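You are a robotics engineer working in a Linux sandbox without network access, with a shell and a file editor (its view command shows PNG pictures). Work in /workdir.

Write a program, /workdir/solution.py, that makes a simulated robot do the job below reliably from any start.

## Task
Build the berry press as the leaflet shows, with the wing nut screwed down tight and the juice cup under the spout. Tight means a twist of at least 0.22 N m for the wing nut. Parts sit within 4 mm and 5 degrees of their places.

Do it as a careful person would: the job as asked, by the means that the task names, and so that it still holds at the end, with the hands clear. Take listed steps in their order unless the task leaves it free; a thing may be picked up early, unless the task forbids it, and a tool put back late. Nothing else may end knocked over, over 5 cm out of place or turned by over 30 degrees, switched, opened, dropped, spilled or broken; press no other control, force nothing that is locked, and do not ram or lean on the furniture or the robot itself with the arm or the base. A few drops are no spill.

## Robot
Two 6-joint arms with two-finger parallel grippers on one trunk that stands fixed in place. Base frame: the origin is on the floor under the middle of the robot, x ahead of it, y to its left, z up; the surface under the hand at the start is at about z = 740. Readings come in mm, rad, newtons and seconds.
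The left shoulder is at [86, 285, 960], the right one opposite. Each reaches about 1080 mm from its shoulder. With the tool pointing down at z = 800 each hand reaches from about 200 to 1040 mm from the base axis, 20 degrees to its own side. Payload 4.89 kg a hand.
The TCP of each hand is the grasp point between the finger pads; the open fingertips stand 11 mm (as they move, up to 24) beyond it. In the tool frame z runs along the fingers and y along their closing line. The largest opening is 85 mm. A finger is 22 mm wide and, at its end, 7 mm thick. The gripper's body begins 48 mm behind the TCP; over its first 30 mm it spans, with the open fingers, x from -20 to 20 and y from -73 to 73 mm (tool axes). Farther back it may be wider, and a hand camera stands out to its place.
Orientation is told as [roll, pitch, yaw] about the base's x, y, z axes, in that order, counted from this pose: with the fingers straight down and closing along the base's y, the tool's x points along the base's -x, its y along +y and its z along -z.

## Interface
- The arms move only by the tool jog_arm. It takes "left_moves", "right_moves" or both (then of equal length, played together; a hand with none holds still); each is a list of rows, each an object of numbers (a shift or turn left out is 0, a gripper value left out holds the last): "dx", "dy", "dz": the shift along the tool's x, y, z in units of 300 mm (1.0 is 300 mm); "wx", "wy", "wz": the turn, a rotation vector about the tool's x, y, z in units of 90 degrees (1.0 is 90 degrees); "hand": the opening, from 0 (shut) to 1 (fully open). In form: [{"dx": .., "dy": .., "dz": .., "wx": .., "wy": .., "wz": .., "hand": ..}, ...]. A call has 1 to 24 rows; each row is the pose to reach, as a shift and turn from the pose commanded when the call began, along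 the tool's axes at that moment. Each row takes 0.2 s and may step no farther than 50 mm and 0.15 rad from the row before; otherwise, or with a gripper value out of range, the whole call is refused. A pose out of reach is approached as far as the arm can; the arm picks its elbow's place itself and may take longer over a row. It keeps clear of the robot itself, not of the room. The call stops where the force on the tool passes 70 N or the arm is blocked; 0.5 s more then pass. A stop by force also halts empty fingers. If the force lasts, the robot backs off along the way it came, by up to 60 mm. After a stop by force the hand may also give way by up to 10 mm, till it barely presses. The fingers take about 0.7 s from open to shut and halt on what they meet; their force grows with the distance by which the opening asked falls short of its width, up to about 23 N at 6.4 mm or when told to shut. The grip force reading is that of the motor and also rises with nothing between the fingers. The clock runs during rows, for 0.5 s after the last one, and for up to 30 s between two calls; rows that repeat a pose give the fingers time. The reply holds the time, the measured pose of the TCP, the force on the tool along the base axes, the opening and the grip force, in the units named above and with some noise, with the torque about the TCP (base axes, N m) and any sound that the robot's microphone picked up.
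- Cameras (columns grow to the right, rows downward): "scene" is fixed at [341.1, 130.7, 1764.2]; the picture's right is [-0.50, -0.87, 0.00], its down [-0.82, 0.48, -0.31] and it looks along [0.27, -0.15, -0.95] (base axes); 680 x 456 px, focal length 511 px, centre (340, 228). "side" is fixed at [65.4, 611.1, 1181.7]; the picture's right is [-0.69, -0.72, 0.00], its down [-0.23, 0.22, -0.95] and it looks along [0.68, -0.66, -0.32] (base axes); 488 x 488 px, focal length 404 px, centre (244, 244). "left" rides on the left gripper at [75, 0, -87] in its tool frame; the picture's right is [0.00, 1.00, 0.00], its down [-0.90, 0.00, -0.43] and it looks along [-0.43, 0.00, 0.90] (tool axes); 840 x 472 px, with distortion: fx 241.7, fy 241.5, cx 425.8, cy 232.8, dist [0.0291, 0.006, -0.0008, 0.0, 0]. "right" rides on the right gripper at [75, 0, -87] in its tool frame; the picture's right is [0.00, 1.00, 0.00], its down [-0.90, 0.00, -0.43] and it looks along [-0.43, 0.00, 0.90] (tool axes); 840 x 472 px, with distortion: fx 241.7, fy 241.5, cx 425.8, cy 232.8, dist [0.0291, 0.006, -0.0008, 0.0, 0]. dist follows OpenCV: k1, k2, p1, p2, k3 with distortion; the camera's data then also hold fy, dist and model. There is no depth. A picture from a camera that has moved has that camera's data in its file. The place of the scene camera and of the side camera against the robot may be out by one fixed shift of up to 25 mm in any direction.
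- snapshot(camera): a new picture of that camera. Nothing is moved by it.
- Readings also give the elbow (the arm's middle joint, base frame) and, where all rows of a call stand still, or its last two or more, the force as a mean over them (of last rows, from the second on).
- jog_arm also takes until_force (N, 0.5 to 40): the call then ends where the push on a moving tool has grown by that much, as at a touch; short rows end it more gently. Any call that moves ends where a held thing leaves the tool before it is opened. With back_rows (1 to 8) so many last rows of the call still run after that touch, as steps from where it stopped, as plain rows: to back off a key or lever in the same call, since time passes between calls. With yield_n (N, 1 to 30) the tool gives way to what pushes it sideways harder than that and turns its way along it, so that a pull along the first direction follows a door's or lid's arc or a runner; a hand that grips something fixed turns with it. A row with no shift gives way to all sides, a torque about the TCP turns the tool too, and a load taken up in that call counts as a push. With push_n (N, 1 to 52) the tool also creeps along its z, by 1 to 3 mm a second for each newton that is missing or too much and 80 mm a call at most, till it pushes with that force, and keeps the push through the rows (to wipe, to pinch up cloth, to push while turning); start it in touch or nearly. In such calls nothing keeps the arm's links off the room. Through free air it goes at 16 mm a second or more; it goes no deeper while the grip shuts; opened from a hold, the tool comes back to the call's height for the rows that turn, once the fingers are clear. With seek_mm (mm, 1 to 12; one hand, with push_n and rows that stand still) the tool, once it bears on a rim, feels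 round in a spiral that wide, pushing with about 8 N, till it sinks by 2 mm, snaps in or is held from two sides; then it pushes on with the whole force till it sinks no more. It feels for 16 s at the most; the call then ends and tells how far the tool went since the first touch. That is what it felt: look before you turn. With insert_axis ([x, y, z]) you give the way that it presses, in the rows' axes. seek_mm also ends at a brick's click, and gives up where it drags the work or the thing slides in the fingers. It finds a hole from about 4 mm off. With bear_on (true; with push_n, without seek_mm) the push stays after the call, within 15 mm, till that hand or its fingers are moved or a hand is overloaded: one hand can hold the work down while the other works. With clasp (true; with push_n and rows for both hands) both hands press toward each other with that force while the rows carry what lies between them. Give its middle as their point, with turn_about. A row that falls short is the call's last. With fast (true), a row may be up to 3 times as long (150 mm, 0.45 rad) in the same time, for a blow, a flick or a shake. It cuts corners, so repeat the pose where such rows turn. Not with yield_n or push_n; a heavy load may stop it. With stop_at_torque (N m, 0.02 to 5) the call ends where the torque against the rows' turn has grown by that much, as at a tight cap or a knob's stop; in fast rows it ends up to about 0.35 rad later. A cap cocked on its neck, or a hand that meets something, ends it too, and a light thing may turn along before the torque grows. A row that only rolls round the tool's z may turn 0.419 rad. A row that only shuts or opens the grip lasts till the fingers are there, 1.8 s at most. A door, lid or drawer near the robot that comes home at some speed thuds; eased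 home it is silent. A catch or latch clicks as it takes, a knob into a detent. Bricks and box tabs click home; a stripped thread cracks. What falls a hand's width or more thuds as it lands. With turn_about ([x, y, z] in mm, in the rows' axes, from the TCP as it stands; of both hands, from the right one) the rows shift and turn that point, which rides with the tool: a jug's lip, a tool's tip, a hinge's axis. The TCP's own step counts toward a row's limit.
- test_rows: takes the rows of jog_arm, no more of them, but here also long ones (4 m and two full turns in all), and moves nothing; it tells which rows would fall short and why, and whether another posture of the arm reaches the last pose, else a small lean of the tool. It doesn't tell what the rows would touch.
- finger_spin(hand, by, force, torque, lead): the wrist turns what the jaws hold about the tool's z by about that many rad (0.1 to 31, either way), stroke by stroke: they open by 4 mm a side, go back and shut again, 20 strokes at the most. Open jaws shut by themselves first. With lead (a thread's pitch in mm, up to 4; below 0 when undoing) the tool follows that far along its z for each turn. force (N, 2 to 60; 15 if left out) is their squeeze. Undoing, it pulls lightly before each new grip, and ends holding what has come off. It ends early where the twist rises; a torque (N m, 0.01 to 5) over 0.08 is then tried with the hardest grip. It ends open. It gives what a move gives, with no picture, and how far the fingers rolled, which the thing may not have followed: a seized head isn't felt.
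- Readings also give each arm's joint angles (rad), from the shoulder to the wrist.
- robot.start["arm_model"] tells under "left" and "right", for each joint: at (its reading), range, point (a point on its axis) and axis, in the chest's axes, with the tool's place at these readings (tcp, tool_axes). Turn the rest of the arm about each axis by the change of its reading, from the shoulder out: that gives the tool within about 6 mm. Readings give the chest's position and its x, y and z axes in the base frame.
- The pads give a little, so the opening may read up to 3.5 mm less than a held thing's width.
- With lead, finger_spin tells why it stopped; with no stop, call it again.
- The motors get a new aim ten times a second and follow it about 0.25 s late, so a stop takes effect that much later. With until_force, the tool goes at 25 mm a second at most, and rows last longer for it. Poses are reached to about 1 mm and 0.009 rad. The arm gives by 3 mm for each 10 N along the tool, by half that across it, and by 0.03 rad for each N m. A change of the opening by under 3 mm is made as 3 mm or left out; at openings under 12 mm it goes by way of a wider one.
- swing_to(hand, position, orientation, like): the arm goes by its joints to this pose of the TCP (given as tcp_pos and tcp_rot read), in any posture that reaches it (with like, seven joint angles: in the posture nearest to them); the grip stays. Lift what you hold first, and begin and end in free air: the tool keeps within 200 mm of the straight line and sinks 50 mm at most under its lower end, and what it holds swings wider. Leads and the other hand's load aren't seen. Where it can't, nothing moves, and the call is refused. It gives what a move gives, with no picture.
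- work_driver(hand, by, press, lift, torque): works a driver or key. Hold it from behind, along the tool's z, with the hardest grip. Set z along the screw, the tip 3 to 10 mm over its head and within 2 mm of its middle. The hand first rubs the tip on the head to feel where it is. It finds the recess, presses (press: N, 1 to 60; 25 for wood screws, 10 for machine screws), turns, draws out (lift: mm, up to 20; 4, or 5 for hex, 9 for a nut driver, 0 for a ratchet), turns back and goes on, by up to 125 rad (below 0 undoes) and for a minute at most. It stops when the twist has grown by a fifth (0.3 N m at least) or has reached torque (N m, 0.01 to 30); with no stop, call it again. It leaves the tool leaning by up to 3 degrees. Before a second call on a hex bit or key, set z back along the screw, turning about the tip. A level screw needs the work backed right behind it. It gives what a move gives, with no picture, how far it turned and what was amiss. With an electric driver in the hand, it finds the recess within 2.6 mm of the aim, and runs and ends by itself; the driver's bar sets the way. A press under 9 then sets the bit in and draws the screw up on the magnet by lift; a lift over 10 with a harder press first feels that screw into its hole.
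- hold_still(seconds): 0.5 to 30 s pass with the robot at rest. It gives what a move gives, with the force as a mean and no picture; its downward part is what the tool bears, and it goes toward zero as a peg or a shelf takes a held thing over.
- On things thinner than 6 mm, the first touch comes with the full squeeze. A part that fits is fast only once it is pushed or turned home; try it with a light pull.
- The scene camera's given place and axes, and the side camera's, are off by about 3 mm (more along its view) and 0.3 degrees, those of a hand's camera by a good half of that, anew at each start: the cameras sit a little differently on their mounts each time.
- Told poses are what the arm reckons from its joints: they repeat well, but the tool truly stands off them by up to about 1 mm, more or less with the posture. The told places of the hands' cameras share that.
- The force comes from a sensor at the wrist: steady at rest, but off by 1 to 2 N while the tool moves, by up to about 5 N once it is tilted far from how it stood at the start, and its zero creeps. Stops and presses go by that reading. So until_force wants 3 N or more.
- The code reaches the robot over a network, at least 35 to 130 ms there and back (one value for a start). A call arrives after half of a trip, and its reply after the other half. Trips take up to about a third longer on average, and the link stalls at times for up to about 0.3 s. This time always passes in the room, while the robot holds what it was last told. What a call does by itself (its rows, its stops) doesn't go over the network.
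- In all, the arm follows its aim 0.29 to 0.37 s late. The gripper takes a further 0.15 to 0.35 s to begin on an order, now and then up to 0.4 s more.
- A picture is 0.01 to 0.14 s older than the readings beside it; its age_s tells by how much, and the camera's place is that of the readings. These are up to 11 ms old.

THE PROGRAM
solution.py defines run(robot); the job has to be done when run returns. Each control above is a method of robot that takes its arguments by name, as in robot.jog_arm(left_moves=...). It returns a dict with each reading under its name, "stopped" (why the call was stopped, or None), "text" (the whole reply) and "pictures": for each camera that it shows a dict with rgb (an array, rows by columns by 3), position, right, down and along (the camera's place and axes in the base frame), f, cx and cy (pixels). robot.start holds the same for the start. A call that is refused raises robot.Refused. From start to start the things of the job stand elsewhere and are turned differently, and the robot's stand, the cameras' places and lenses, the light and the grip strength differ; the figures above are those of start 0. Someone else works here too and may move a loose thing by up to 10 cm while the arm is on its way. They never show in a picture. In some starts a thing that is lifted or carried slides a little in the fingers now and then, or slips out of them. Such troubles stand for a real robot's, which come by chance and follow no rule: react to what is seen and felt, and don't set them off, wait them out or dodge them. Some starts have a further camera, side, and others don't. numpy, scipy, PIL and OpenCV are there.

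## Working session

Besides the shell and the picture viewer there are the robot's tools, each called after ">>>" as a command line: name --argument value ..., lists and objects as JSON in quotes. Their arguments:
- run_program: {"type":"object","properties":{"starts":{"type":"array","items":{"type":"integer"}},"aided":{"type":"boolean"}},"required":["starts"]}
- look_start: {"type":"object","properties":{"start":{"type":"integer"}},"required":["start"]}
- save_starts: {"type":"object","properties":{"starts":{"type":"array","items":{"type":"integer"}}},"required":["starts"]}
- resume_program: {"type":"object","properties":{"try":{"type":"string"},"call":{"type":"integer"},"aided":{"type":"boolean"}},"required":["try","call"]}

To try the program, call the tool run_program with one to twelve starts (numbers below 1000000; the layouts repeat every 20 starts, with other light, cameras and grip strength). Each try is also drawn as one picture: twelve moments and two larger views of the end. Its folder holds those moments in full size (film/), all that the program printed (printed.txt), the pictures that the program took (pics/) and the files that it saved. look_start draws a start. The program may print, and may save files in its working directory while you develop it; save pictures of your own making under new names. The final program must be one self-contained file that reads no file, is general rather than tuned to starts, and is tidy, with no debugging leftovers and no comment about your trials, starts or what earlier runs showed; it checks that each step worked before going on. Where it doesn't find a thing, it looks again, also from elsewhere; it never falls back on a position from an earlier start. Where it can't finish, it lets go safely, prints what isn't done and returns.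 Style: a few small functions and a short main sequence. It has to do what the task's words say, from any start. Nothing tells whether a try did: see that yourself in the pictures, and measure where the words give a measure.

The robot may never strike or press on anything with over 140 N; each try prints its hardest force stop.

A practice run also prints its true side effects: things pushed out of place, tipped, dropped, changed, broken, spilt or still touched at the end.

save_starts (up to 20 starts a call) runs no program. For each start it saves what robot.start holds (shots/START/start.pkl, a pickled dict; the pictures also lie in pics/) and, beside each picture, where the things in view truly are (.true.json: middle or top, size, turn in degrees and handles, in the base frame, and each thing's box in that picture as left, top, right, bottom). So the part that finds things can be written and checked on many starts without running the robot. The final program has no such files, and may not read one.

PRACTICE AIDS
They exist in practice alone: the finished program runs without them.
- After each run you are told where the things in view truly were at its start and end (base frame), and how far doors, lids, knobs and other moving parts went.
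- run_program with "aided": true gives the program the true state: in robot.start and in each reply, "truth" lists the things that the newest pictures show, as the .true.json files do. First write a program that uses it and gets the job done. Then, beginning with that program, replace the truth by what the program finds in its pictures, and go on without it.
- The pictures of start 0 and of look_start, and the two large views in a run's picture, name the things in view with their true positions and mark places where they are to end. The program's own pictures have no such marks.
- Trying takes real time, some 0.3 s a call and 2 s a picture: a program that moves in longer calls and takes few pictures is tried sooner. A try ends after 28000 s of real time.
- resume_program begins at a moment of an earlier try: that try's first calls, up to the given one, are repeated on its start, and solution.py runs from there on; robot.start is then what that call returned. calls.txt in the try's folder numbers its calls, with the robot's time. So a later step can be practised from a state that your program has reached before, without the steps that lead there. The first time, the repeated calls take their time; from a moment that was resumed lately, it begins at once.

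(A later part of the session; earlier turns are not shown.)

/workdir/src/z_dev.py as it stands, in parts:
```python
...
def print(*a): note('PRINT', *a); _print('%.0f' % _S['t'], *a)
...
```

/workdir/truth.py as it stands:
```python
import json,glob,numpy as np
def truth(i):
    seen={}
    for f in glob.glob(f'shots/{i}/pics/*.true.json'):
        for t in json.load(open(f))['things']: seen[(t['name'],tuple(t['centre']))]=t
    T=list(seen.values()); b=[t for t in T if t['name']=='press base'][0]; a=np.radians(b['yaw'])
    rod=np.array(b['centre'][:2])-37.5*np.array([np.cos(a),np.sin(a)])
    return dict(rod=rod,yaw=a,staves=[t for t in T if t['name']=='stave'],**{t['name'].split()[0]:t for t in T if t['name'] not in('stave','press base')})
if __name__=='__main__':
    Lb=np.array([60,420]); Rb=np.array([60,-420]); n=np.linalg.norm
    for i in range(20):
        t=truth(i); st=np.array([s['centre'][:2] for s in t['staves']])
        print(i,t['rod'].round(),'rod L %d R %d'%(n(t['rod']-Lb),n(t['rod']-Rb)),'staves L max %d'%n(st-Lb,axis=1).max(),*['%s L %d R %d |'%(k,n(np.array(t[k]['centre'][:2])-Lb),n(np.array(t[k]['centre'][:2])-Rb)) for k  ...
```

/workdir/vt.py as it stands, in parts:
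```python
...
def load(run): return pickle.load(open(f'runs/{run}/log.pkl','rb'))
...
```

```bash
cd /workdir; cat src/e_right.py src/f_run.py src/z_dev.py; cat x_fall.py
```

```text
# ---------------------------------------------------------------- standing a fallen part up
# The hand and the part are modelled as balls (x, y, z, radius), all else as convex solids.

Grip = namedtuple("Grip", "pose width cost")  # the hand's pose in a fallen part's frame


def solids(bench):
    """What is in the hand's way, as the planes of convex bodies; floors are set a little low."""
    press = [cylinder(81, -30, 4), cylinder(46, 0, 55), cylinder(95.5, 53, 75, 8), cylinder(71, 53, FLOOR),
             box((50, 30, 22)) + (100, 0, 51)]
    bodies = [apply(bench.press, body) for body in press + bench.bodies]
    bodies += [box((4000, 4000, -200)) + (TABLE - 1.5) * UP, box((330, 300, -40)) + bench.place(0, -350, 10.5)]
    if bench.rack is not None:
        leaflet = apply(frame((190, -220, -12), (0, 0.42, 0)), box((200, 560, 330)) + (100, 0, 0))
        rack = [leaflet, box((220, 185, -40)) - 1.5 * UP] + [box((33, 21, 24)) + (x, y, 0) for x, y in SOCKETS]
        bodies += [apply(bench.rack, body) for body in rack + [box(STAVE) + (x, y, 0) for x, y in bench.sockets]]
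    hulls = [np.unique(ConvexHull(body).equations.round(5), axis=0) for body in bodies]
    return np.array([np.resize(hull, (max(map(len, hulls)), 4)) for hull in hulls])


def gaps(world, balls):
    """How near the balls come to each solid."""
    return ((world[..., :3] @ balls[:, :3].T + world[..., 3:]).max(1) - balls[:, 3]).min(1)


def placed(pose, balls):
    return np.c_[apply(pose, balls[:, :3]), balls[:, 3]]


def hand_balls(width):
    """The gripper, opened to take this width, and its camera."""
    finger = ((3.5, 3.5, 7.5), (5, 12, 6), (8, 24, 3), (12, 38, 0), (15, 54, 0))
    half = [(x, width / 2 + 7 + radius, z - fingertip(width), radius) for radius, z, out in finger for x in {-out, 0, out}]
    half += [(0, 20, 68, 21), (0, 50, 68, 21), (0, 20, 105, 40), (0, 0, 160, 48), (-92, 17, 73, 8), (-77, 0, 90, 25)]
    return np.vstack([half, np.multiply(half, (1, -1, 1, 1))])


def part_balls(kind):
    radius = min(kind.foot, kind.height / 2)
    return np.array([(0, 0, z, radius) for z in np.linspace(-1, 1, 11) * (kind.height / 2 - radius)])


def fallen_grips(kind):
    """The ways to hold a part: at various heights, slanted against its axis and more or less deep."""
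    if kind is PLANK:
        holds = [(z, width, turn) for z in (45, 33, 17, 0) for width, turn in ((10, 0), (22, np.pi / 2))]
    else:
        holds = [(4 * (kind in (NUT, CUP)), 71 if kind is NUT else kind.width, np.pi / 2)]
    for (z, width, turn), slant, depth in product(holds, np.radians(np.arange(-90, 91, 6)), (-4, -2.5, -1, 1, 4, 8, 13)):
        sin, cos = abs(np.sin(slant)), np.cos(slant)
        if depth * sin + 11 * cos > 2 and (kind.height / 2 - z) * cos + depth < 42:
            pose = upright(z * UP, turn) @ frame(turn=(0, slant, 0)) @ frame((0, 0, fingertip(width) - depth))
            yield Grip(pose, width, 1.4 * max(8 - depth, 0) + 2 * abs(slant))


def equals(kind, pose):
    """The poses in which a part would look the same, each with a cost: it is rather not turned over."""
    turns = (0, np.pi) if kind in (PLANK, NUT) else (0, 0.35, -0.35, np.pi, np.pi + 0.35, np.pi - 0.35)
    flips = (0, np.pi) if kind in (PLANK, SPACER) else (0,)
    return [(pose @ frame(turn=(flip, 0, 0)) @ upright((0, 0, 0), turn), 3 * flip) for flip in flips for turn in turns]


def destinations(bench, kind):
    """Where a fallen part may be put, each with a cost: upright, or else laid out handily in the open."""
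    spots = [] if bench.rack is None else [apply(bench.rack, (-30, 210, TABLE - TRAY))]
    if kind is PLANK:
        ends = [(bench.rack @ upright((*socket, STAVE[2] / 2 + 6), turn), 0)
                for socket in SOCKETS if socket not in bench.sockets for turn in (0, np.pi)]
        spots.append(bench.place(-150, -30, 0))
    else:
        spots += [pose[:3, 3] for pose in bench.vacated]
        ends = [(upright(at + kind.height / 2 * UP, yaw), 0) for at in spots for yaw in np.arange(12) * np.pi / 6]
    for (rank, at), yaw, roll in product(enumerate(spots), (0, np.pi), np.arange(4) * np.pi / 2):
        height = kind.foot + 6 * (kind is PLANK) * abs(np.sin(roll))
        ends.append((lying(at + height * UP, yaw) @ upright((0, 0, 0), roll), 40 + 10 * rank))
    return ends


def hindrance(arm, world, hand, width):
    """How awkward a pose of the hand is, with the way to it; infinite if it cannot be had."""
    if hand[2, 2] < 0.46 or not (arm.reaches(hand, 2.8) and arm.reaches(shifted(hand, 100 * UP), 2.8)):
        return np.inf
    balls = np.vstack([placed(hand, hand_balls(width)), np.c_[arm.wrist(hand), (55, 55, 60)]])
    way = [back * hand[:3, 2] + rise * UP for back, rise in ((0, 0), (12, 0), (28, 0), (BACK, 0), (BACK, 35), (BACK, 80))]
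    near = gaps(world, np.vstack([balls + np.r_[step, 0] for step in way]))
    if near.min() < 2:
        return np.inf
    return (7 - near).clip(0).sum() + 6 * norm(tilt_of(hand)) ** 2 + 2 * abs(yaw_of(hand) - arm.bearing(hand))


def plan_righting(bench, world, kind, pose):
    """The best arm and grip for a fallen part, its pose as that grip takes it, and where to put it."""
    starts = [(grip.cost + extra + hindrance(arm, world, start @ grip.pose, grip.width), arm, grip, start)
              for start, extra in equals(kind, pose) for grip in fallen_grips(kind) for arm in (bench.left, bench.right)]
    ends, least, plan = destinations(bench, kind), np.inf, None
    for cost, arm, grip, start in sorted(starts, key=lambda option: option[0]):
        for end, extra in ends:
            if cost + extra < least:
                total = cost + extra + hindrance(arm, world, end @ grip.pose, grip.width)
                if total < least:
                    least, plan = total, (arm, grip, start, end)
    if plan is None:
        raise Trouble(f"no hand can get at the fallen {kind.name}")
    return plan


def take_fallen(bench, kind, pose, views, grip):
    arm, off = bench.arm, grip.pose @ frame((0, 0, BACK))
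    bench.travel(pose @ off, grip.width + 14)
    view = arm.look()
    pose = fit_fallen(views + [view], kind, pose, (2, 2, 1, 0.02, 0.02, 0.02))
    if quality(view, fallen_shape(kind), pose, 0.15) < 0.25:
        raise Trouble(f"the fallen {kind.name} is no longer where it was seen")
    arm.move(pose @ off, within=0.8)
    try:
        if arm.feel(pose @ grip.pose, 5):
            if norm((arm.pose - pose @ grip.pose)[:3, 3]) > 5:
                raise Trouble(f"the fingers met something beside the fallen {kind.name}")
            arm.move(arm.pose @ frame((0, 0, 1)))
        arm.take(pose @ frame(-kind.height / 2 * UP), grip.width)
    except Trouble:
        arm.back_off()
        raise
    arm.load[1, 3] = 0


def way_out(bench, world, kind):
    """The short shift that best frees the held part, so that it can be lifted."""
    arm, middle = bench.arm, bench.arm.held @ frame(kind.height / 2 * UP)
    balls = np.vstack([placed(middle, part_balls(kind)), placed(arm.pose, hand_balls(arm.width - 14))])

    def scraping(shift):
        way = [shift * share for share in (0.25, 0.5, 0.75, 1)] + [shift + z * UP for z in range(12, 100, 12)]
        return sum((3 - gaps(world, balls + np.r_[step, 0])).clip(0).sum() for step in way) + 0.05 * norm(shift)

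    return min((far * np.array([np.cos(way), np.sin(way), 0]) + rise * UP
                for far, way, rise in product((0, 20, 45, 75), np.arange(12) * np.pi / 6, (4, 15, 30))), key=scraping)


def stand_up(bench, kind, pose, views):
    """Takes up a fallen part and stands it up, a stave in the rack, or else lays it out for that."""
    world, missed = solids(bench), bench.misses
    missed.append(pose)
    arm, grip, pose, end = plan_righting(bench, world, kind, pose)
    bench.use(arm)
    take_fallen(bench, kind, pose, views, grip)
    missed.pop()
    shift = way_out(bench, world, kind)
    arm.feel(shifted(arm.pose, shift), 8)
    arm.origin = shifted(arm.pose, -shift[2] * UP)
    hand = end @ frame(-kind.height / 2 * UP) @ inv(arm.load)
    if kind is not PLANK or end[2, 2] < 0.5:
        return set_down(bench, hand)
    bench.travel(shifted(hand, 35 * UP), within=0.8)
    feed(arm, end[:2, 3], yaw_of(hand), TRAY + 25, TRAY + 6)
    arm.release(grip.width + 14)
    bench.sockets.insert(0, min(SOCKETS, key=lambda socket: apart(bench.rack @ frame((*socket, 0)), end)))
    arm.back_off()


def doubt(bench, pose):
    """What speaks against a find: each time that nothing could be taken there."""
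    return 0.06 * sum(apart(pose, miss) < 20 for miss in bench.misses)


def locate_lying(bench, kind, seen):
    """Searches the views for a round part on its side, and looks at the likely ones from closer by."""
    finds = [(lying_score([view], kind, pose) - doubt(bench, pose), view, pose)
             for view in seen for pose in find_lying(view, kind) if not bench.on_leaflet(pose)]
    for _, view, pose in sorted(finds, key=lambda find: -find[0])[:5]:
        bench.use(view.arm)
        views = [view]
        for y in (-45, 45):
            z = 940 if apart(pose, bench.press) > 270 else CLEAR
            bench.travel(frame((pose[0, 3] + 25, pose[1, 3] + y, z)), 85)
            views.append(parts_in_view(bench)[0])
            pose = fit(views, fallen_shape(kind), pose, (20, 20, 6, 0.15, 0.15, 0.3), (5, 4, 3, 2, 1.5, 1.2))
        if lying_score(views, kind, pose) > (0.47 if kind is NUT else 0.6):
            return pose, views
    raise Trouble(f"no {kind.name} is in sight")


def hide_known(bench, view):
    """Marks the press and the staves that are where they belong."""
    view.hide(apply(bench.press, cylinder(97, 74, 76)), TABLE + 60)
    for body in bench.bodies[:1] + bench.bodies[2:]:
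        view.hide(apply(bench.press, body + 0.15 * (body - body.mean(0)) * (1, 1, 0)), 9999)
    for x, y in bench.sockets:
        view.hide(apply(bench.rack, box(STAVE + (6, 6, -18)) + (x, y, 20)), 9999)


def locate_stave(bench):
    """Looks from all round the press for a stave that is neither in the press nor in the rack."""
    bench.use(bench.left)
    locate_rack(bench)
    views, jitter = [], 20 * np.sin(2.4 * len(bench.misses))
    for x, y, yaw in ((20, 400, 0), (-40, 290, 0), (-40, 130, 0), (-75, 0, 0), (-40, -130, 0), (75, -150, 0),
                      (110, -150, -1.5), (130, 20, -1.5), (120, 180, -1.5), (0, 85, -1.5)):
        bench.travel(upright(bench.place(x, y + jitter, CLEAR - TABLE), yaw), 85)
        views.append(bench.arm.look())
        hide_known(bench, views[-1])
    world = solids(bench)

    def merit(pose):
        gap = gaps(world, placed(pose, part_balls(PLANK))).min()
        unlikely = np.clip(-0.03 * (gap + 2), 0, 0.12) + 0.02 * max(gap - 8, 0) + 0.3 * (pose[1, 3] < bench.press[1, 3] - 175)
        return stave_scores(views, pose[None])[0] - unlikely - doubt(bench, pose)

    pose = max(find_fallen(views, bench.place(0, 130, 0)), key=merit, default=None)
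    if pose is None or merit(pose) < 0.45:
        raise Trouble("the fallen stave is not in sight")
    top = pose[2, 2] if abs(pose[2, 2]) > 0.3 else (pose - bench.left.parted)[:2, 3] @ pose[:2, 2]
    return pose @ frame(turn=(np.pi * (top < 0), 0, 0)), views


def regain_staves(bench):
    """Brings fallen staves back into the rack, as far as that succeeds."""
    for _ in range(4):
        if len(bench.sockets) >= bench.unset:
            return
        try:
            stand_up(bench, PLANK, *locate_stave(bench))
        except Trouble as trouble:
            print(f"Trouble: {trouble}")
            let_go(bench)


# ---------------------------------------------------------------- the job

def let_go(bench):
    """Puts back what the working hand still holds."""
    if bench.arm.origin is not None:
        set_down(bench, bench.arm.origin)


def achieve(bench, do, done, *arguments):
    """Makes several attempts at a step, and tells whether it is then seen to be done."""
    for _ in range(ATTEMPTS):
        try:
            try:
                do(bench, *arguments)
            except Trouble as trouble:
                print(f"Trouble: {trouble}")
                let_go(bench)
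            if done(bench, *arguments):
                return True
        except Trouble as trouble:
            print(f"Trouble: {trouble}")
    return False


def run(robot):
    bench = Bench(robot)
    steps = [("finding the press", survey_press, lambda bench: bench.press is not None)]
    steps += [("pressing board", stack, stacked, BOARD, FLOOR)]
    steps += [(f"stave {k + 1}", set_stave, stave_set, n) for k, n in enumerate((6, 5, 7, 4, 8, 3, 9, 2, 10, 1, 11, 0))]
    steps += [("hoop", stack, stacked, HOOP, SEAT_HOOP)]
    steps += [(f"spacer {k + 1}", stack, stacked, SPACER, FLOOR + BOARD.height + k * SPACER.height) for k in range(3)]
    steps += [("washer", stack, stacked, WASHER, SEAT_NUT - WASHER.height),
              ("wing nut", stack, stacked, NUT, SEAT_NUT + 10),
              ("tightening the nut", screw_down, screwed_down),
              ("juice cup", set_cup, cup_set)]
    while steps and achieve(bench, *steps[0][1:]):
        steps.pop(0)
    for arm in (bench.left, bench.right):
        bench.park(arm)
    print("Not done: " + ", ".join(step[0] for step in steps) if steps else "The press is built.")


# ======== dev wrapper ========
import pickle as _pk, time as _time, traceback as _tb
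_N = []; _T = []; _V = []; _S = {'n': 0, 't': 0, 'truth': None, 'depth': 0}
_print = print
def _flush(): open('notes.txt', 'w').write('\n'.join(_N) + '\n')
def note(*a): _N.append('%4d %6.1f ' % (_S['n'], _S['t']) + '  ' * _S['depth'] + ' '.join(map(str, a))); _flush()
def print(*a): note('PRINT', *a); _print('%.0f' % _S['t'], *a)
def _f(x):
    if isinstance(x, np.ndarray) and x.shape == (4, 4):
        return '[%.1f %.1f %.1f y%.3f t%.3f,%.3f]' % (*x[:3, 3], yaw_of(x), *tilt_of(x)[:2])
    if isinstance(x, Kind): return x.name
    if isinstance(x, View): return 'v%d' % x.n
    if isinstance(x, Arm): return x.name
    if isinstance(x, Bench) or callable(x): return ''
    if isinstance(x, (list, tuple)): return '(' + ' '.join(map(_f, x)) + ')'
    if isinstance(x, np.ndarray): return str(x.round(2).tolist()) if x.size < 8 else 'arr'
    if isinstance(x, float): return '%.3f' % x
    return str(x)
class _Proxy:
    def __init__(s, r): s.r = r; s.start = r.start; s.Refused = r.Refused
    def __getattr__(s, k):
        def call(**kw):
            r = getattr(s.r, k)(**kw); _S['n'] += 1; _S['t'] = r.get('time', _S['t'])
            if r.get('truth'): _S['truth'] = r['truth']
            _T.append({a: b for a, b in r.items() if a != 'pictures'})
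            if k != 'snapshot':
                n = 'left' if 'left_moves' in kw else 'right'
                extra = ' / '.join(l[:70] for l in r['text'].split('\n') if l.startswith(('heard', 'stopped', 'row', 'fell')))
                if extra: note('!', n, r[n + '_tcp_pos'], 'F', r[n + '_wrist_force'], 'w', r[n + '_grip_width'], extra)
            return r
        return call
def _trace(owner, name, after=None, enter=False):
    fn = owner[name] if isinstance(owner, dict) else getattr(owner, name)
    def w(*a, **k):
        if enter: note('>', name, *map(_f, a)); _S['depth'] += 1
        try: r = fn(*a, **k)
        finally: _S['depth'] -= enter
        if after: after(r, *a, **k)
        return r
    owner.__setitem__(name, w) if isinstance(owner, dict) else setattr(owner, name, w)
def _true(name, pose):
    ts = [t for t in _S['truth'] or [] if t['name'].startswith(name[:4])]
    if not ts: return ''
    t = min(ts, key=lambda t: norm(np.array(t['centre'][:2]) - pose[:2, 3]))
    return 'TRUE %s t%s' % (t['centre'], t['tilt'])
def _look(v, arm):
    v.n = _S['n']; _V.append(dict(n=v.n, arm=arm.name, pose=arm.pose, width=arm.width, mount=arm.mount, load=arm.load))
def _best(r, view, shape, poses, least):
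    q = max([(quality(view, shape, p, .15), i) for i, p in enumerate(poses)], default=(0, None))
    note('fit', _f(view), shape.__name__[:6], '%.2f' % q[0], 'OK' if r is not None else 'NO', '' if q[1] is None else _f(poses[q[1]]))
_G = globals()
_trace(Arm, 'look', _look)
_trace(_G, 'best_fit', _best)
_trace(_G, 'find_parts', lambda r, v: note('parts', _f(v), *['%s%s %.2f' % (k.name[:4], _f(p), likeness(v, k, p)) for k, p in r]))
_trace(_G, 'find_again', lambda r, vs, k, p: note('again', _f(vs), _f(r), '%.2f' % likeness(vs[-1], k, r), _true(k.name, r)))
_trace(_G, 'survey_press', lambda r, b: note('mounts', _f(b.left.mount), _f(b.right.mount), _f(b.press)))
_trace(_G, 'check_load', lambda r, b, k: note('load', _f(b.arm.load), _f(b.arm.pose @ b.arm.load), _true(k.name, b.arm.pose)))
_trace(Arm, 'take', lambda r, arm, p, w: note('take', _f(arm.pose), 'w', arm.width, 'load', _f(arm.load)))
_trace(Arm, 'release', lambda r, arm, o: note('release', _f(arm.pose)))
def _near(name, pose):
    ts = [t for t in _S['truth'] or [] if t['name'].startswith(name[:4])]
    if not ts: return ''
    t = min(ts, key=lambda t: norm(np.array(t['centre']) - pose[:3, 3]))
    return 'TRUE %s t%s y%s' % (t['centre'], t['tilt'], t.get('yaw'))
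def _m(p): return '<%.1f %.1f %.1f az%.2f el%.1f roll%.0f>' % (*p[:3, 3], np.arctan2(p[1, 2], p[0, 2]), np.degrees(np.arcsin(p[2, 2].clip(-1, 1))), np.degrees(np.arctan2(p[2, 0], p[2, 1])))
_trace(_G, 'locate_stave', lambda r, b: note('STRAY', _m(r[0]), '%.2f' % stave_scores(r[1], r[0][None])[0], _f(r[1]), _near('stave', r[0])))
_trace(_G, 'locate_lying', lambda r, b, k, vs: note('LYING', k.name, _m(r[0]), '%.2f' % lying_score(r[1], k, r[0]), _f(r[1]), _near(k.name, r[0])))
_trace(_G, 'plan_righting', lambda r, b, w, k, p: note('PLAN', r[0].name, 'w', r[1].width, 'c%.0f' % r[1].cost, _f(r[2] @ r[1].pose), '->', _m(r[3]), _f(r[3] @ r[1].pose)))
_trace(_G, 'way_out', lambda r, *a: note('out', _f(r)))
_trace(_G, 'feed', lambda r, arm, *a: note('fed', _f(arm.held)))
_trace(_G, 'achieve', lambda r, *a: note('=' * 8, r), enter=True)
_run = run
def run(robot):
    t0 = _time.time()
    try: _run(_Proxy(robot))
    except Exception: note(_tb.format_exc()); _print(_tb.format_exc()[-600:])
    finally: _pk.dump(_T, open('trace.pkl', 'wb')); _pk.dump(_V, open('views.pkl', 'wb')); _print('sim', _S['t'], 'real', round(_time.time() - t0))

_D = {'k': None}
def _dropper(robot):
    jog = robot.jog_arm
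    def call(**kw):
        key = 'left_moves' if 'left_moves' in kw else 'right_moves'
        if _D['k'] is not None:
            rows = kw[key]
            if _D['k'] < len(rows) - 1:
                k = _D['k']; _D['k'] = None
                kw[key] = rows[:k] + [dict(r, hand=_D['open']) for r in rows[k:k + 4]]
                r = jog(**kw); r['stopped'] = 'the held thing left the tool'
                note('DELIBERATE DROP', r[key[:-5] + 'tcp_pos'])
                return r
            _D['k'] -= len(rows)
        return jog(**kw)
    robot.jog_arm = call
_cr, _ca = carry_round, carry
def carry_round(bench, goal, yaw, radius):
    if _D.pop('want', None):
        _D.update(k=int(_D['rng'].integers(3, 34)), open=22 / 85)
    try: _cr(bench, goal, yaw, radius)
    finally:
        if _D['k'] is not None: _D.update(k=None, want=True)
def carry(bench, kind, at, yaw):
    if not _D.pop('want', None): return _ca(bench, kind, at, yaw)
    arm, rng = bench.arm, _D['rng']
    spot = arm.held[:3, 3] + (bench.place(rng.uniform(-80, 60), -230, 0) - arm.held[:3, 3]) * rng.uniform(0.2, 1)
    turn = arm.bearing(arm.pose) + rng.choice([-1, 1]) * rng.uniform(0.9, 1.7)
    arm.move(shifted(arm.pose, 40 * UP))
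    arm.move(upright((*spot[:2], 850), turn) @ frame(turn=(0, 0.95, 0)))
    arm.move(upright((*spot[:2], 797), turn) @ frame(turn=(0, 0.95, 0)))
    note('DELIBERATE DROP', _f(arm.held)); arm.release(85); arm.back_off()
    raise Trouble('dropped')
def _run(robot):
    _dropper(robot)
    bench = Bench(robot)
    survey_press(bench)
    _D['rng'] = np.random.default_rng(int(bench.press[0, 3] * 100))
    achieve(bench, stack, stacked, BOARD, FLOOR)
    for k, n in enumerate((6, 5, 7, 4, 8, 3, 9, 2, 10, 1, 11, 0)[:_STAVES]):
        if k in _DROPS: _D['want'] = True
        if not achieve(bench, set_stave, stave_set, n) or len(bench.sockets) < bench.unset: print('GAVE UP'); break
    _D.pop('want', None)
    if _ROUND:
        if bench.rack is None: bench.use(bench.left); locate_rack(bench)
        achieve(bench, stack, stacked, HOOP, SEAT_HOOP) if _STAVES == 12 else None
        for k in range(3):
            _D['want'] = k == 2
            achieve(bench, stack, stacked, SPACER, FLOOR + BOARD.height + k * SPACER.height)
        achieve(bench, stack, stacked, WASHER, SEAT_NUT - WASHER.height)
        _D['want'] = True
        achieve(bench, stack, stacked, NUT, SEAT_NUT + 10)
        _D['want'] = True
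        achieve(bench, set_cup, cup_set)
    for arm in (bench.left, bench.right): bench.park(arm)
```

```bash
cd /workdir; cat t20.py; cat t25.py; cat t23.py; cat t_mock.py | head -80; python3 - <<'E'
import json,glob
for s in range(20):
    f=glob.glob(f'shots/{s}/**/*scene*.true.json',recursive=True)
    if not f: continue
    t=json.load(open(f[0]))
    t=t if isinstance(t,list) else t.get('things',t)
    print(s,[(x['name'],x.get('centre'),x.get('yaw',x.get('turn'))) for x in t if 'rack' in x['name'] or 'base' in x['name'] or 'leaf' in x['name']])
E
```

```text
exec(open('t15.py').read().split("if __name__=='__main__':\n  ims")[0])
from truth import truth
class R0:
    def __init__(s,i): s.start=pickle.load(open(f'shots/{i}/start.pkl','rb'))
def mkbench(i,done,left=None):
    b=Bench(R0(i)); T=truth(i); b.press=upright((*T['rod'],740),T['yaw']); b.rack=upright((*np.mean([t['centre'][:2] for t in T['staves']],0),752))
    b.bodies.append(cylinder(49.8,84,118)); b.bodies+=[apply(pocket(k)@frame((0,0,22)),box(STAVE+(2,2,-22))) for k in ORDER[:done]]
    b.sockets=list(SOCKETS[min(done+1,12):]); b.vacated=[upright((*T[k]['centre'][:2],752)) for k in('pressing','hoop')]
    return b
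def show(b,kind,pose):
    t0=time.time(); w=solids(b)
    try: arm,g,st,end=plan_righting(b,w,kind,pose)
    except Trouble as e: return None,'NONE'
    h=st@g.pose; sl=np.degrees(Rotation.from_matrix((inv(upright((0,0,0),0 if g.width==10 else np.pi/2))@g.pose)[:3,:3]).as_rotvec()[1])
    b.arm=arm; arm.pose=h; arm.width=g.width; arm.load=inv(h)@st@frame(-kind.height/2*UP); sh=way_out(b,w,kind)
    return end,'%s w%d slant %.0f c%.0f tilt %.0f yaw %.1f -> %s (%d,%d) yaw %.1f out %s %.0fs'%(arm.name[0],g.width,sl,g.cost,np.degrees(norm(tilt_of(h))),yaw_of(h),'UP' if end[2,2]>.5 else 'lay',*(end-b.press)[:2,3],yaw_of(end@g.pose),sh.round().tolist(),time.time()-t0)
if __name__=='__main__':
    rng=np.random.default_rng(int(sys.argv[1]))
    for trial in range(int(sys.argv[2])):
        i=rng.integers(20); done=rng.integers(12); b=mkbench(i,done); w=solids(b)
        while True:
            a=rng.uniform(0,6.28); narrow=rng.random()<.25; p=lying(b.place(*(rng.uniform(90,170)*np.array([np.cos(a),np.sin(a)])),11 if narrow else 5),rng.uniform(0,6.28))@upright((0,0,0),np.pi/2*narrow)
            if gaps(w,placed(p,part_balls(PLANK)*(1,1,1,1)+(0,0,0,0))).min()>0.5 and gaps(np.delete(w,5+len(b.bodies),0),placed(p,part_balls(PLANK)+(0,0,0,6))).min()>-3: break
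        end,txt=show(b,PLANK,p); print(i,done,'(%d,%d) %.1f'%(*(p-b.press)[:2,3],np.arctan2(p[1,2],p[0,2])),'N' if narrow else 'W',txt,flush=True)
        for _ in range(2):
            if end is not None and end[2,2]<.5: end,txt=show(b,PLANK,end); print('       ',txt,flush=True)
exec(open('t20.py').read().split("if __name__=='__main__':\n    rng")[0])
for i,press,rack,done,p in pickle.load(open('strays.pkl','rb')):
    b=mkbench(i,done); b.press,b.rack=press,rack
    end,txt=show(b,PLANK,p); print(i,done,'(%d,%d,%d) az%.1f el%.0f roll%.0f'%(*(p-b.press)[:3,3],np.arctan2(p[1,2],p[0,2]),np.degrees(np.arcsin(p[2,2])),np.degrees(np.arctan2(p[2,0],p[2,1]))),txt,flush=True)
exec(open('t10.py').read().split("if __name__")[0])
def M(s):
    a=s.strip('<>').split(); at=[float(x) for x in a[:3]]; az,el,roll=float(a[3][2:]),np.radians(float(a[4][2:])),np.radians(float(a[5][4:]))
    z=np.array([np.cos(az)*np.cos(el),np.sin(az)*np.cos(el),np.sin(el)]); x=np.cross(UP,z); x/=norm(x); p=frame(at); p[:3,:3]=np.array([x,np.cross(z,x),z]).T
    return p@upright((0,0,0),roll)
def strays(run):
    for l in open(f'runs/{run}/notes.txt'):
        if 'STRAY' in l or 'LYING' in l: yield ([k for k in KINDS if 'LYING '+k.name in l]+[PLANK])[0],M(re.search(r'<[^>]+>',l).group(0)),[int(x) for x in re.findall(r'v(\d+)',l)]
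def crop(run,n,items,c,h=60,s=3,size=400):
    v=view(run,n); c=v.project(np.array(c,float)); x,y=int(np.clip(c[0]-h,0,840-2*h)),int(np.clip(c[1]-h,0,472-2*h))
    return cv2.resize(draw(v,items,s,(x,y,x+2*h,y+2*h)),(size,size),interpolation=cv2.INTER_AREA if 2*h*s>size else cv2.INTER_CUBIC)
def sheet(ims,k,f='v/a.png'):
    while len(ims)%k: ims.append(ims[0]*0)
    cv2.imwrite(f,np.vstack([np.hstack(ims[i:i+k]) for i in range(0,len(ims),k)]))
if __name__=='__main__':
    run=sys.argv[1]; k,p,ns=list(strays(run))[int(sys.argv[2])]
    sheet([crop(run,n,[(fallen_shape(k),p,'')],p[:3,3],80,2,300) for n in ns],5)
"""kinematic dry run with perfect vision: catches code errors, row limits, reach and rod clearance"""
exec(open('t_lib.py').read())
from truth import truth
class Mock:
    class Refused(Exception): pass
    def __init__(s,i):
        s.start=pickle.load(open(f'shots/{i}/start.pkl','rb')); T=truth(i); s.t=0; s.calls=0; s.pics=0; s.worst=(99,None)
        s.pose={n:frame(s.start[n+'_tcp_pos']) for n in('left','right')}; s.w={'left':85,'right':85}; s.tw=0; s.rolls=0
        s.press=upright((*T['rod'],740),T['yaw']); s.rack=upright((*np.mean([t['centre'][:2] for t in T['staves']],0),752))
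        rng=np.random.default_rng(i); P=[[HOOP,frame((*T['hoop']['centre'][:2],752))],[BOARD,frame((*T['pressing']['centre'][:2],752))]]
        for k in(SPACER,SPACER,SPACER,WASHER,NUT,CUP):
            while True:
                p=upright((T['rod'][0]+rng.uniform(-170,120),T['rod'][1]-rng.uniform(290,560),752),rng.uniform(-3,3))
                if all(apart(p,q)>k.radius+o.radius+15 for o,q in P): break
            P.append([k,p])
        s.parts=P; s.held=None
    def reply(s):
        r={'stopped':None,'time':s.t}
        for n,p in s.pose.items():
            r[n+'_tcp_pos']=p[:3,3].round(1); r[n+'_tcp_rot']=Rotation.from_matrix(p[:3,:3]).as_euler('xyz').round(3); r[n+'_grip_width']=s.w[n]; r[n+'_ft_torque']=[0,0,s.tw]
        return r
    def jog_arm(s,left_moves=None,right_moves=None,**k):
        n='left' if left_moves else 'right'; rows=left_moves or right_moves; assert len(rows)<=24
        p0=prev=s.pose[n]; arm=getattr(B,n); stop=None
        for r in rows:
            v=np.array([r[a] for a in('dx','dy','dz','wx','wy','wz')])*[-300,300,-300,-np.pi/2,np.pi/2,-np.pi/2]; p=p0@frame(v[:3],v[3:]); h=inv(prev)@p
            assert norm(h[:3,3])<50 and (angle_of(h)<.15 or (not v[:5].any() and angle_of(h)<.419)),(norm(h[:3,3]),angle_of(h))
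            assert arm.stretch(p)<813,arm.stretch(p); assert abs(wrap(yaw_of(p)-arm.bearing(p)))<2.8
            if 'hand' in r:
                assert 0<=r['hand']<=1
                if r['hand']>0:
                    s.w[n]=r['hand']*85
                    if s.held is not None and s.held[2]==n:
                        s.held[0][1]=p@s.held[1]; s.held[0][1][2,3]=752 if apart(s.held[0][1],s.press)>170 else 900; s.held=None
                else:
                    near=[q for q in s.parts if apart(q[1],p)<(70 if q[0] is HOOP else 15) and abs(q[1][2,3]-p[2,3])<60]
                    s.w[n]=near[0][0].width if near else 25 if p[2,3]>960 else 10
                    if near: s.held=(near[0],inv(p)@near[0][1],n)
            for a in np.linspace(0,1,6):
                q=shifted(p,(prev[:3,3]-p[:3,3])*a); w=s.w[n]/2; t=fingertip(s.w[n])
                pts=apply(q,[(x,sg*y,z) for x in(-11,0,11) for sg in(-1,1) for y,z in((w,-t),(w+8,-t),(w+15,22-t))]+[(x,y,65) for x in(-100,-55) for y in(-25,0,25)])
                d=np.maximum(norm(pts[:,:2]-s.press[:2,3],axis=1)-6,pts[:,2]-976).min()
                if d<s.worst[0] and s.w[n]!=25: s.worst=(round(d,1),STEP[0])
            prev=p
        s.pose[n]=p; s.t+=.2*len(rows)+.65+(1 if len(rows)==1 else 0); s.calls+=1
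        if 'stop_at_torque' in k:
            s.rolls+=1
            if s.rolls>12: stop='torque'
        elif s.rolls>12 and not k and len(rows)==2 and abs(rows[0]['wz'])>.01 and rows[0]['dz']==0: s.tw+=.04
        return {**s.reply(),'stopped':stop}
class V:
    def __init__(s,arm): s.arm=arm; s.cover=None; s.tool=arm.pose; R.pics+=1; R.t+=.4
    def hide(s,*a): pass
Arm.look=lambda arm:V(arm)
def fit(views,shape,pose,*a,**k): return pose
def slide(view,shape,pose,*a): return pose
def quality(view,shape,pose,*a):
    if shape is press_shape: return 1-abs(wrap(yaw_of(pose)-yaw_of(R.press)))
    return 1-(0.001*abs(pose[2,3]-WANT[0]) if WANT[0] else 0)
WANT=[0]
def find_press(v): return R.press
def find_rack(v,s): return R.rack
def find_parts(v): return [(k,p) for k,p in R.parts if p[2,3]<800 and abs(p[0,3]-v.tool[0,3]+40)<130 and abs(p[1,3]-v.tool[1,3])<250]
def find_again(vs,k,p): return p
def check_load(b,k): R.pics+=1
def see_held_stave(v,p): return p
def see_stave(v,p,*a): return p
_tv=Bench.travel
def _travel(s,*a,**k):
    if sys._getframe(1).f_code.co_name=="carry": print("   high carry",STEP[0],fp(s.arm.held))
    return _tv(s,*a,**k)
Bench.travel=_travel
def settle(vs,k,p): return p
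def likeness(v,k,p): return 1
_cr=crowding
def crowding(view,points,obstacles): return 0
_st=stacked
def stacked(b,k,seat): WANT[0]=740+seat; r=_st(b,k,seat); WANT[0]=0; return r
_B=Bench
def Bench(r):
0 [('press base', [729.0, 88.0, 858.0], -89.0)]
1 [('press base', [845.0, 226.0, 858.0], -100.0)]
2 [('press base', [775.0, 77.0, 858.0], -80.0)]
3 [('press base', [620.0, 89.0, 858.0], -90.0)]
4 [('press base', [766.0, 57.0, 858.0], -89.0)]
5 [('press base', [597.0, 54.0, 858.0], -89.0)]
6 [('press base', [649.0, 111.0, 858.0], -94.0)]
7 [('press base', [771.0, 73.0, 858.0], -94.0)]
8 [('press base', [717.0, 79.0, 858.0], -77.0)]
9 [('press base', [784.0, 122.0, 858.0], -97.0)]
10 [('press base', [606.0, 114.0, 858.0], -81.0)]
11 [('press base', [674.0, 182.0, 858.0], -86.0)]
12 [('press base', [860.0, 70.0, 858.0], -77.0)]
13 [('press base', [741.0, 32.0, 858.0], -82.0)]
14 [('press base', [639.0, 53.0, 858.0], -89.0)]
15 [('press base', [827.0, 145.0, 858.0], -92.0)]
16 [('press base', [648.0, 128.0, 858.0], -87.0)]
17 [('press base', [793.0, 135.0, 858.0], -89.0)]
18 [('press base', [671.0, 194.0, 858.0], -87.0)]
19 [('press base', [812.0, 158.0, 858.0], -92.0)]
```

```bash
cd /workdir; cat truth.py; python3 - <<'E'
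from truth import truth
import numpy as np
for s in range(20):
    T=truth(s); c=np.array([t['centre'][:2] for t in T['staves']]); m=c.mean(0)
    print(s,np.round(T['rod']),np.round(m-T['rod']),len(c),sorted(set(t.get('yaw') for t in T['staves'])))
E
```

```text
import json,glob,numpy as np
def truth(i):
    seen={}
    for f in glob.glob(f'shots/{i}/pics/*.true.json'):
        for t in json.load(open(f))['things']: seen[(t['name'],tuple(t['centre']))]=t
    T=list(seen.values()); b=[t for t in T if t['name']=='press base'][0]; a=np.radians(b['yaw'])
    rod=np.array(b['centre'][:2])-37.5*np.array([np.cos(a),np.sin(a)])
    return dict(rod=rod,yaw=a,staves=[t for t in T if t['name']=='stave'],**{t['name'].split()[0]:t for t in T if t['name'] not in('stave','press base')})
if __name__=='__main__':
    Lb=np.array([60,420]); Rb=np.array([60,-420]); n=np.linalg.norm
    for i in range(20):
        t=truth(i); st=np.array([s['centre'][:2] for s in t['staves']])
        print(i,t['rod'].round(),'rod L %d R %d'%(n(t['rod']-Lb),n(t['rod']-Rb)),'staves L max %d'%n(st-Lb,axis=1).max(),*['%s L %d R %d |'%(k,n(np.array(t[k]['centre'][:2])-Lb),n(np.array(t[k]['centre'][:2])-Rb)) for k in('hoop','pressing','spacer')], 'rack gap',round(st[:,1].min()-t['rod'][1]))
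0 [728. 125.] [-16. 214.] 12 [-90.0]
1 [852. 263.] [-40. 228.] 12 [-90.0]
2 [768. 114.] [  8. 227.] 12 [-90.0]
3 [620. 126.] [ -8. 213.] 12 [-90.0]
4 [765.  94.] [ -3. 245.] 12 [-90.0]
5 [596.  91.] [ 30. 251.] 12 [-88.0]
6 [652. 148.] [-40. 242.] 12 [-90.0]
7 [774. 110.] [ -1. 228.] 12 [-90.0]
8 [709. 116.] [  8. 228.] 12 [-88.0]
9 [789. 159.] [ 23. 231.] 12 [-90.0]
10 [600. 151.] [ 20. 243.] 12 [-92.0]
11 [671. 219.] [ 41. 221.] 12 [-90.0]
12 [852. 107.] [  7. 237.] 12 [-89.0]
13 [736.  69.] [ 26. 221.] 12 [-90.0]
14 [638.  90.] [ 24. 249.] 12 [-90.0]
15 [828. 182.] [-16. 208.] 12 [-90.0]
16 [646. 165.] [-34. 225.] 12 [-90.0]
17 [792. 172.] [-30. 218.] 12 [-90.0]
18 [669. 231.] [ -7. 209.] 12 [-90.0]
19 [813. 195.] [ 28. 246.] 12 [-90.0]
```

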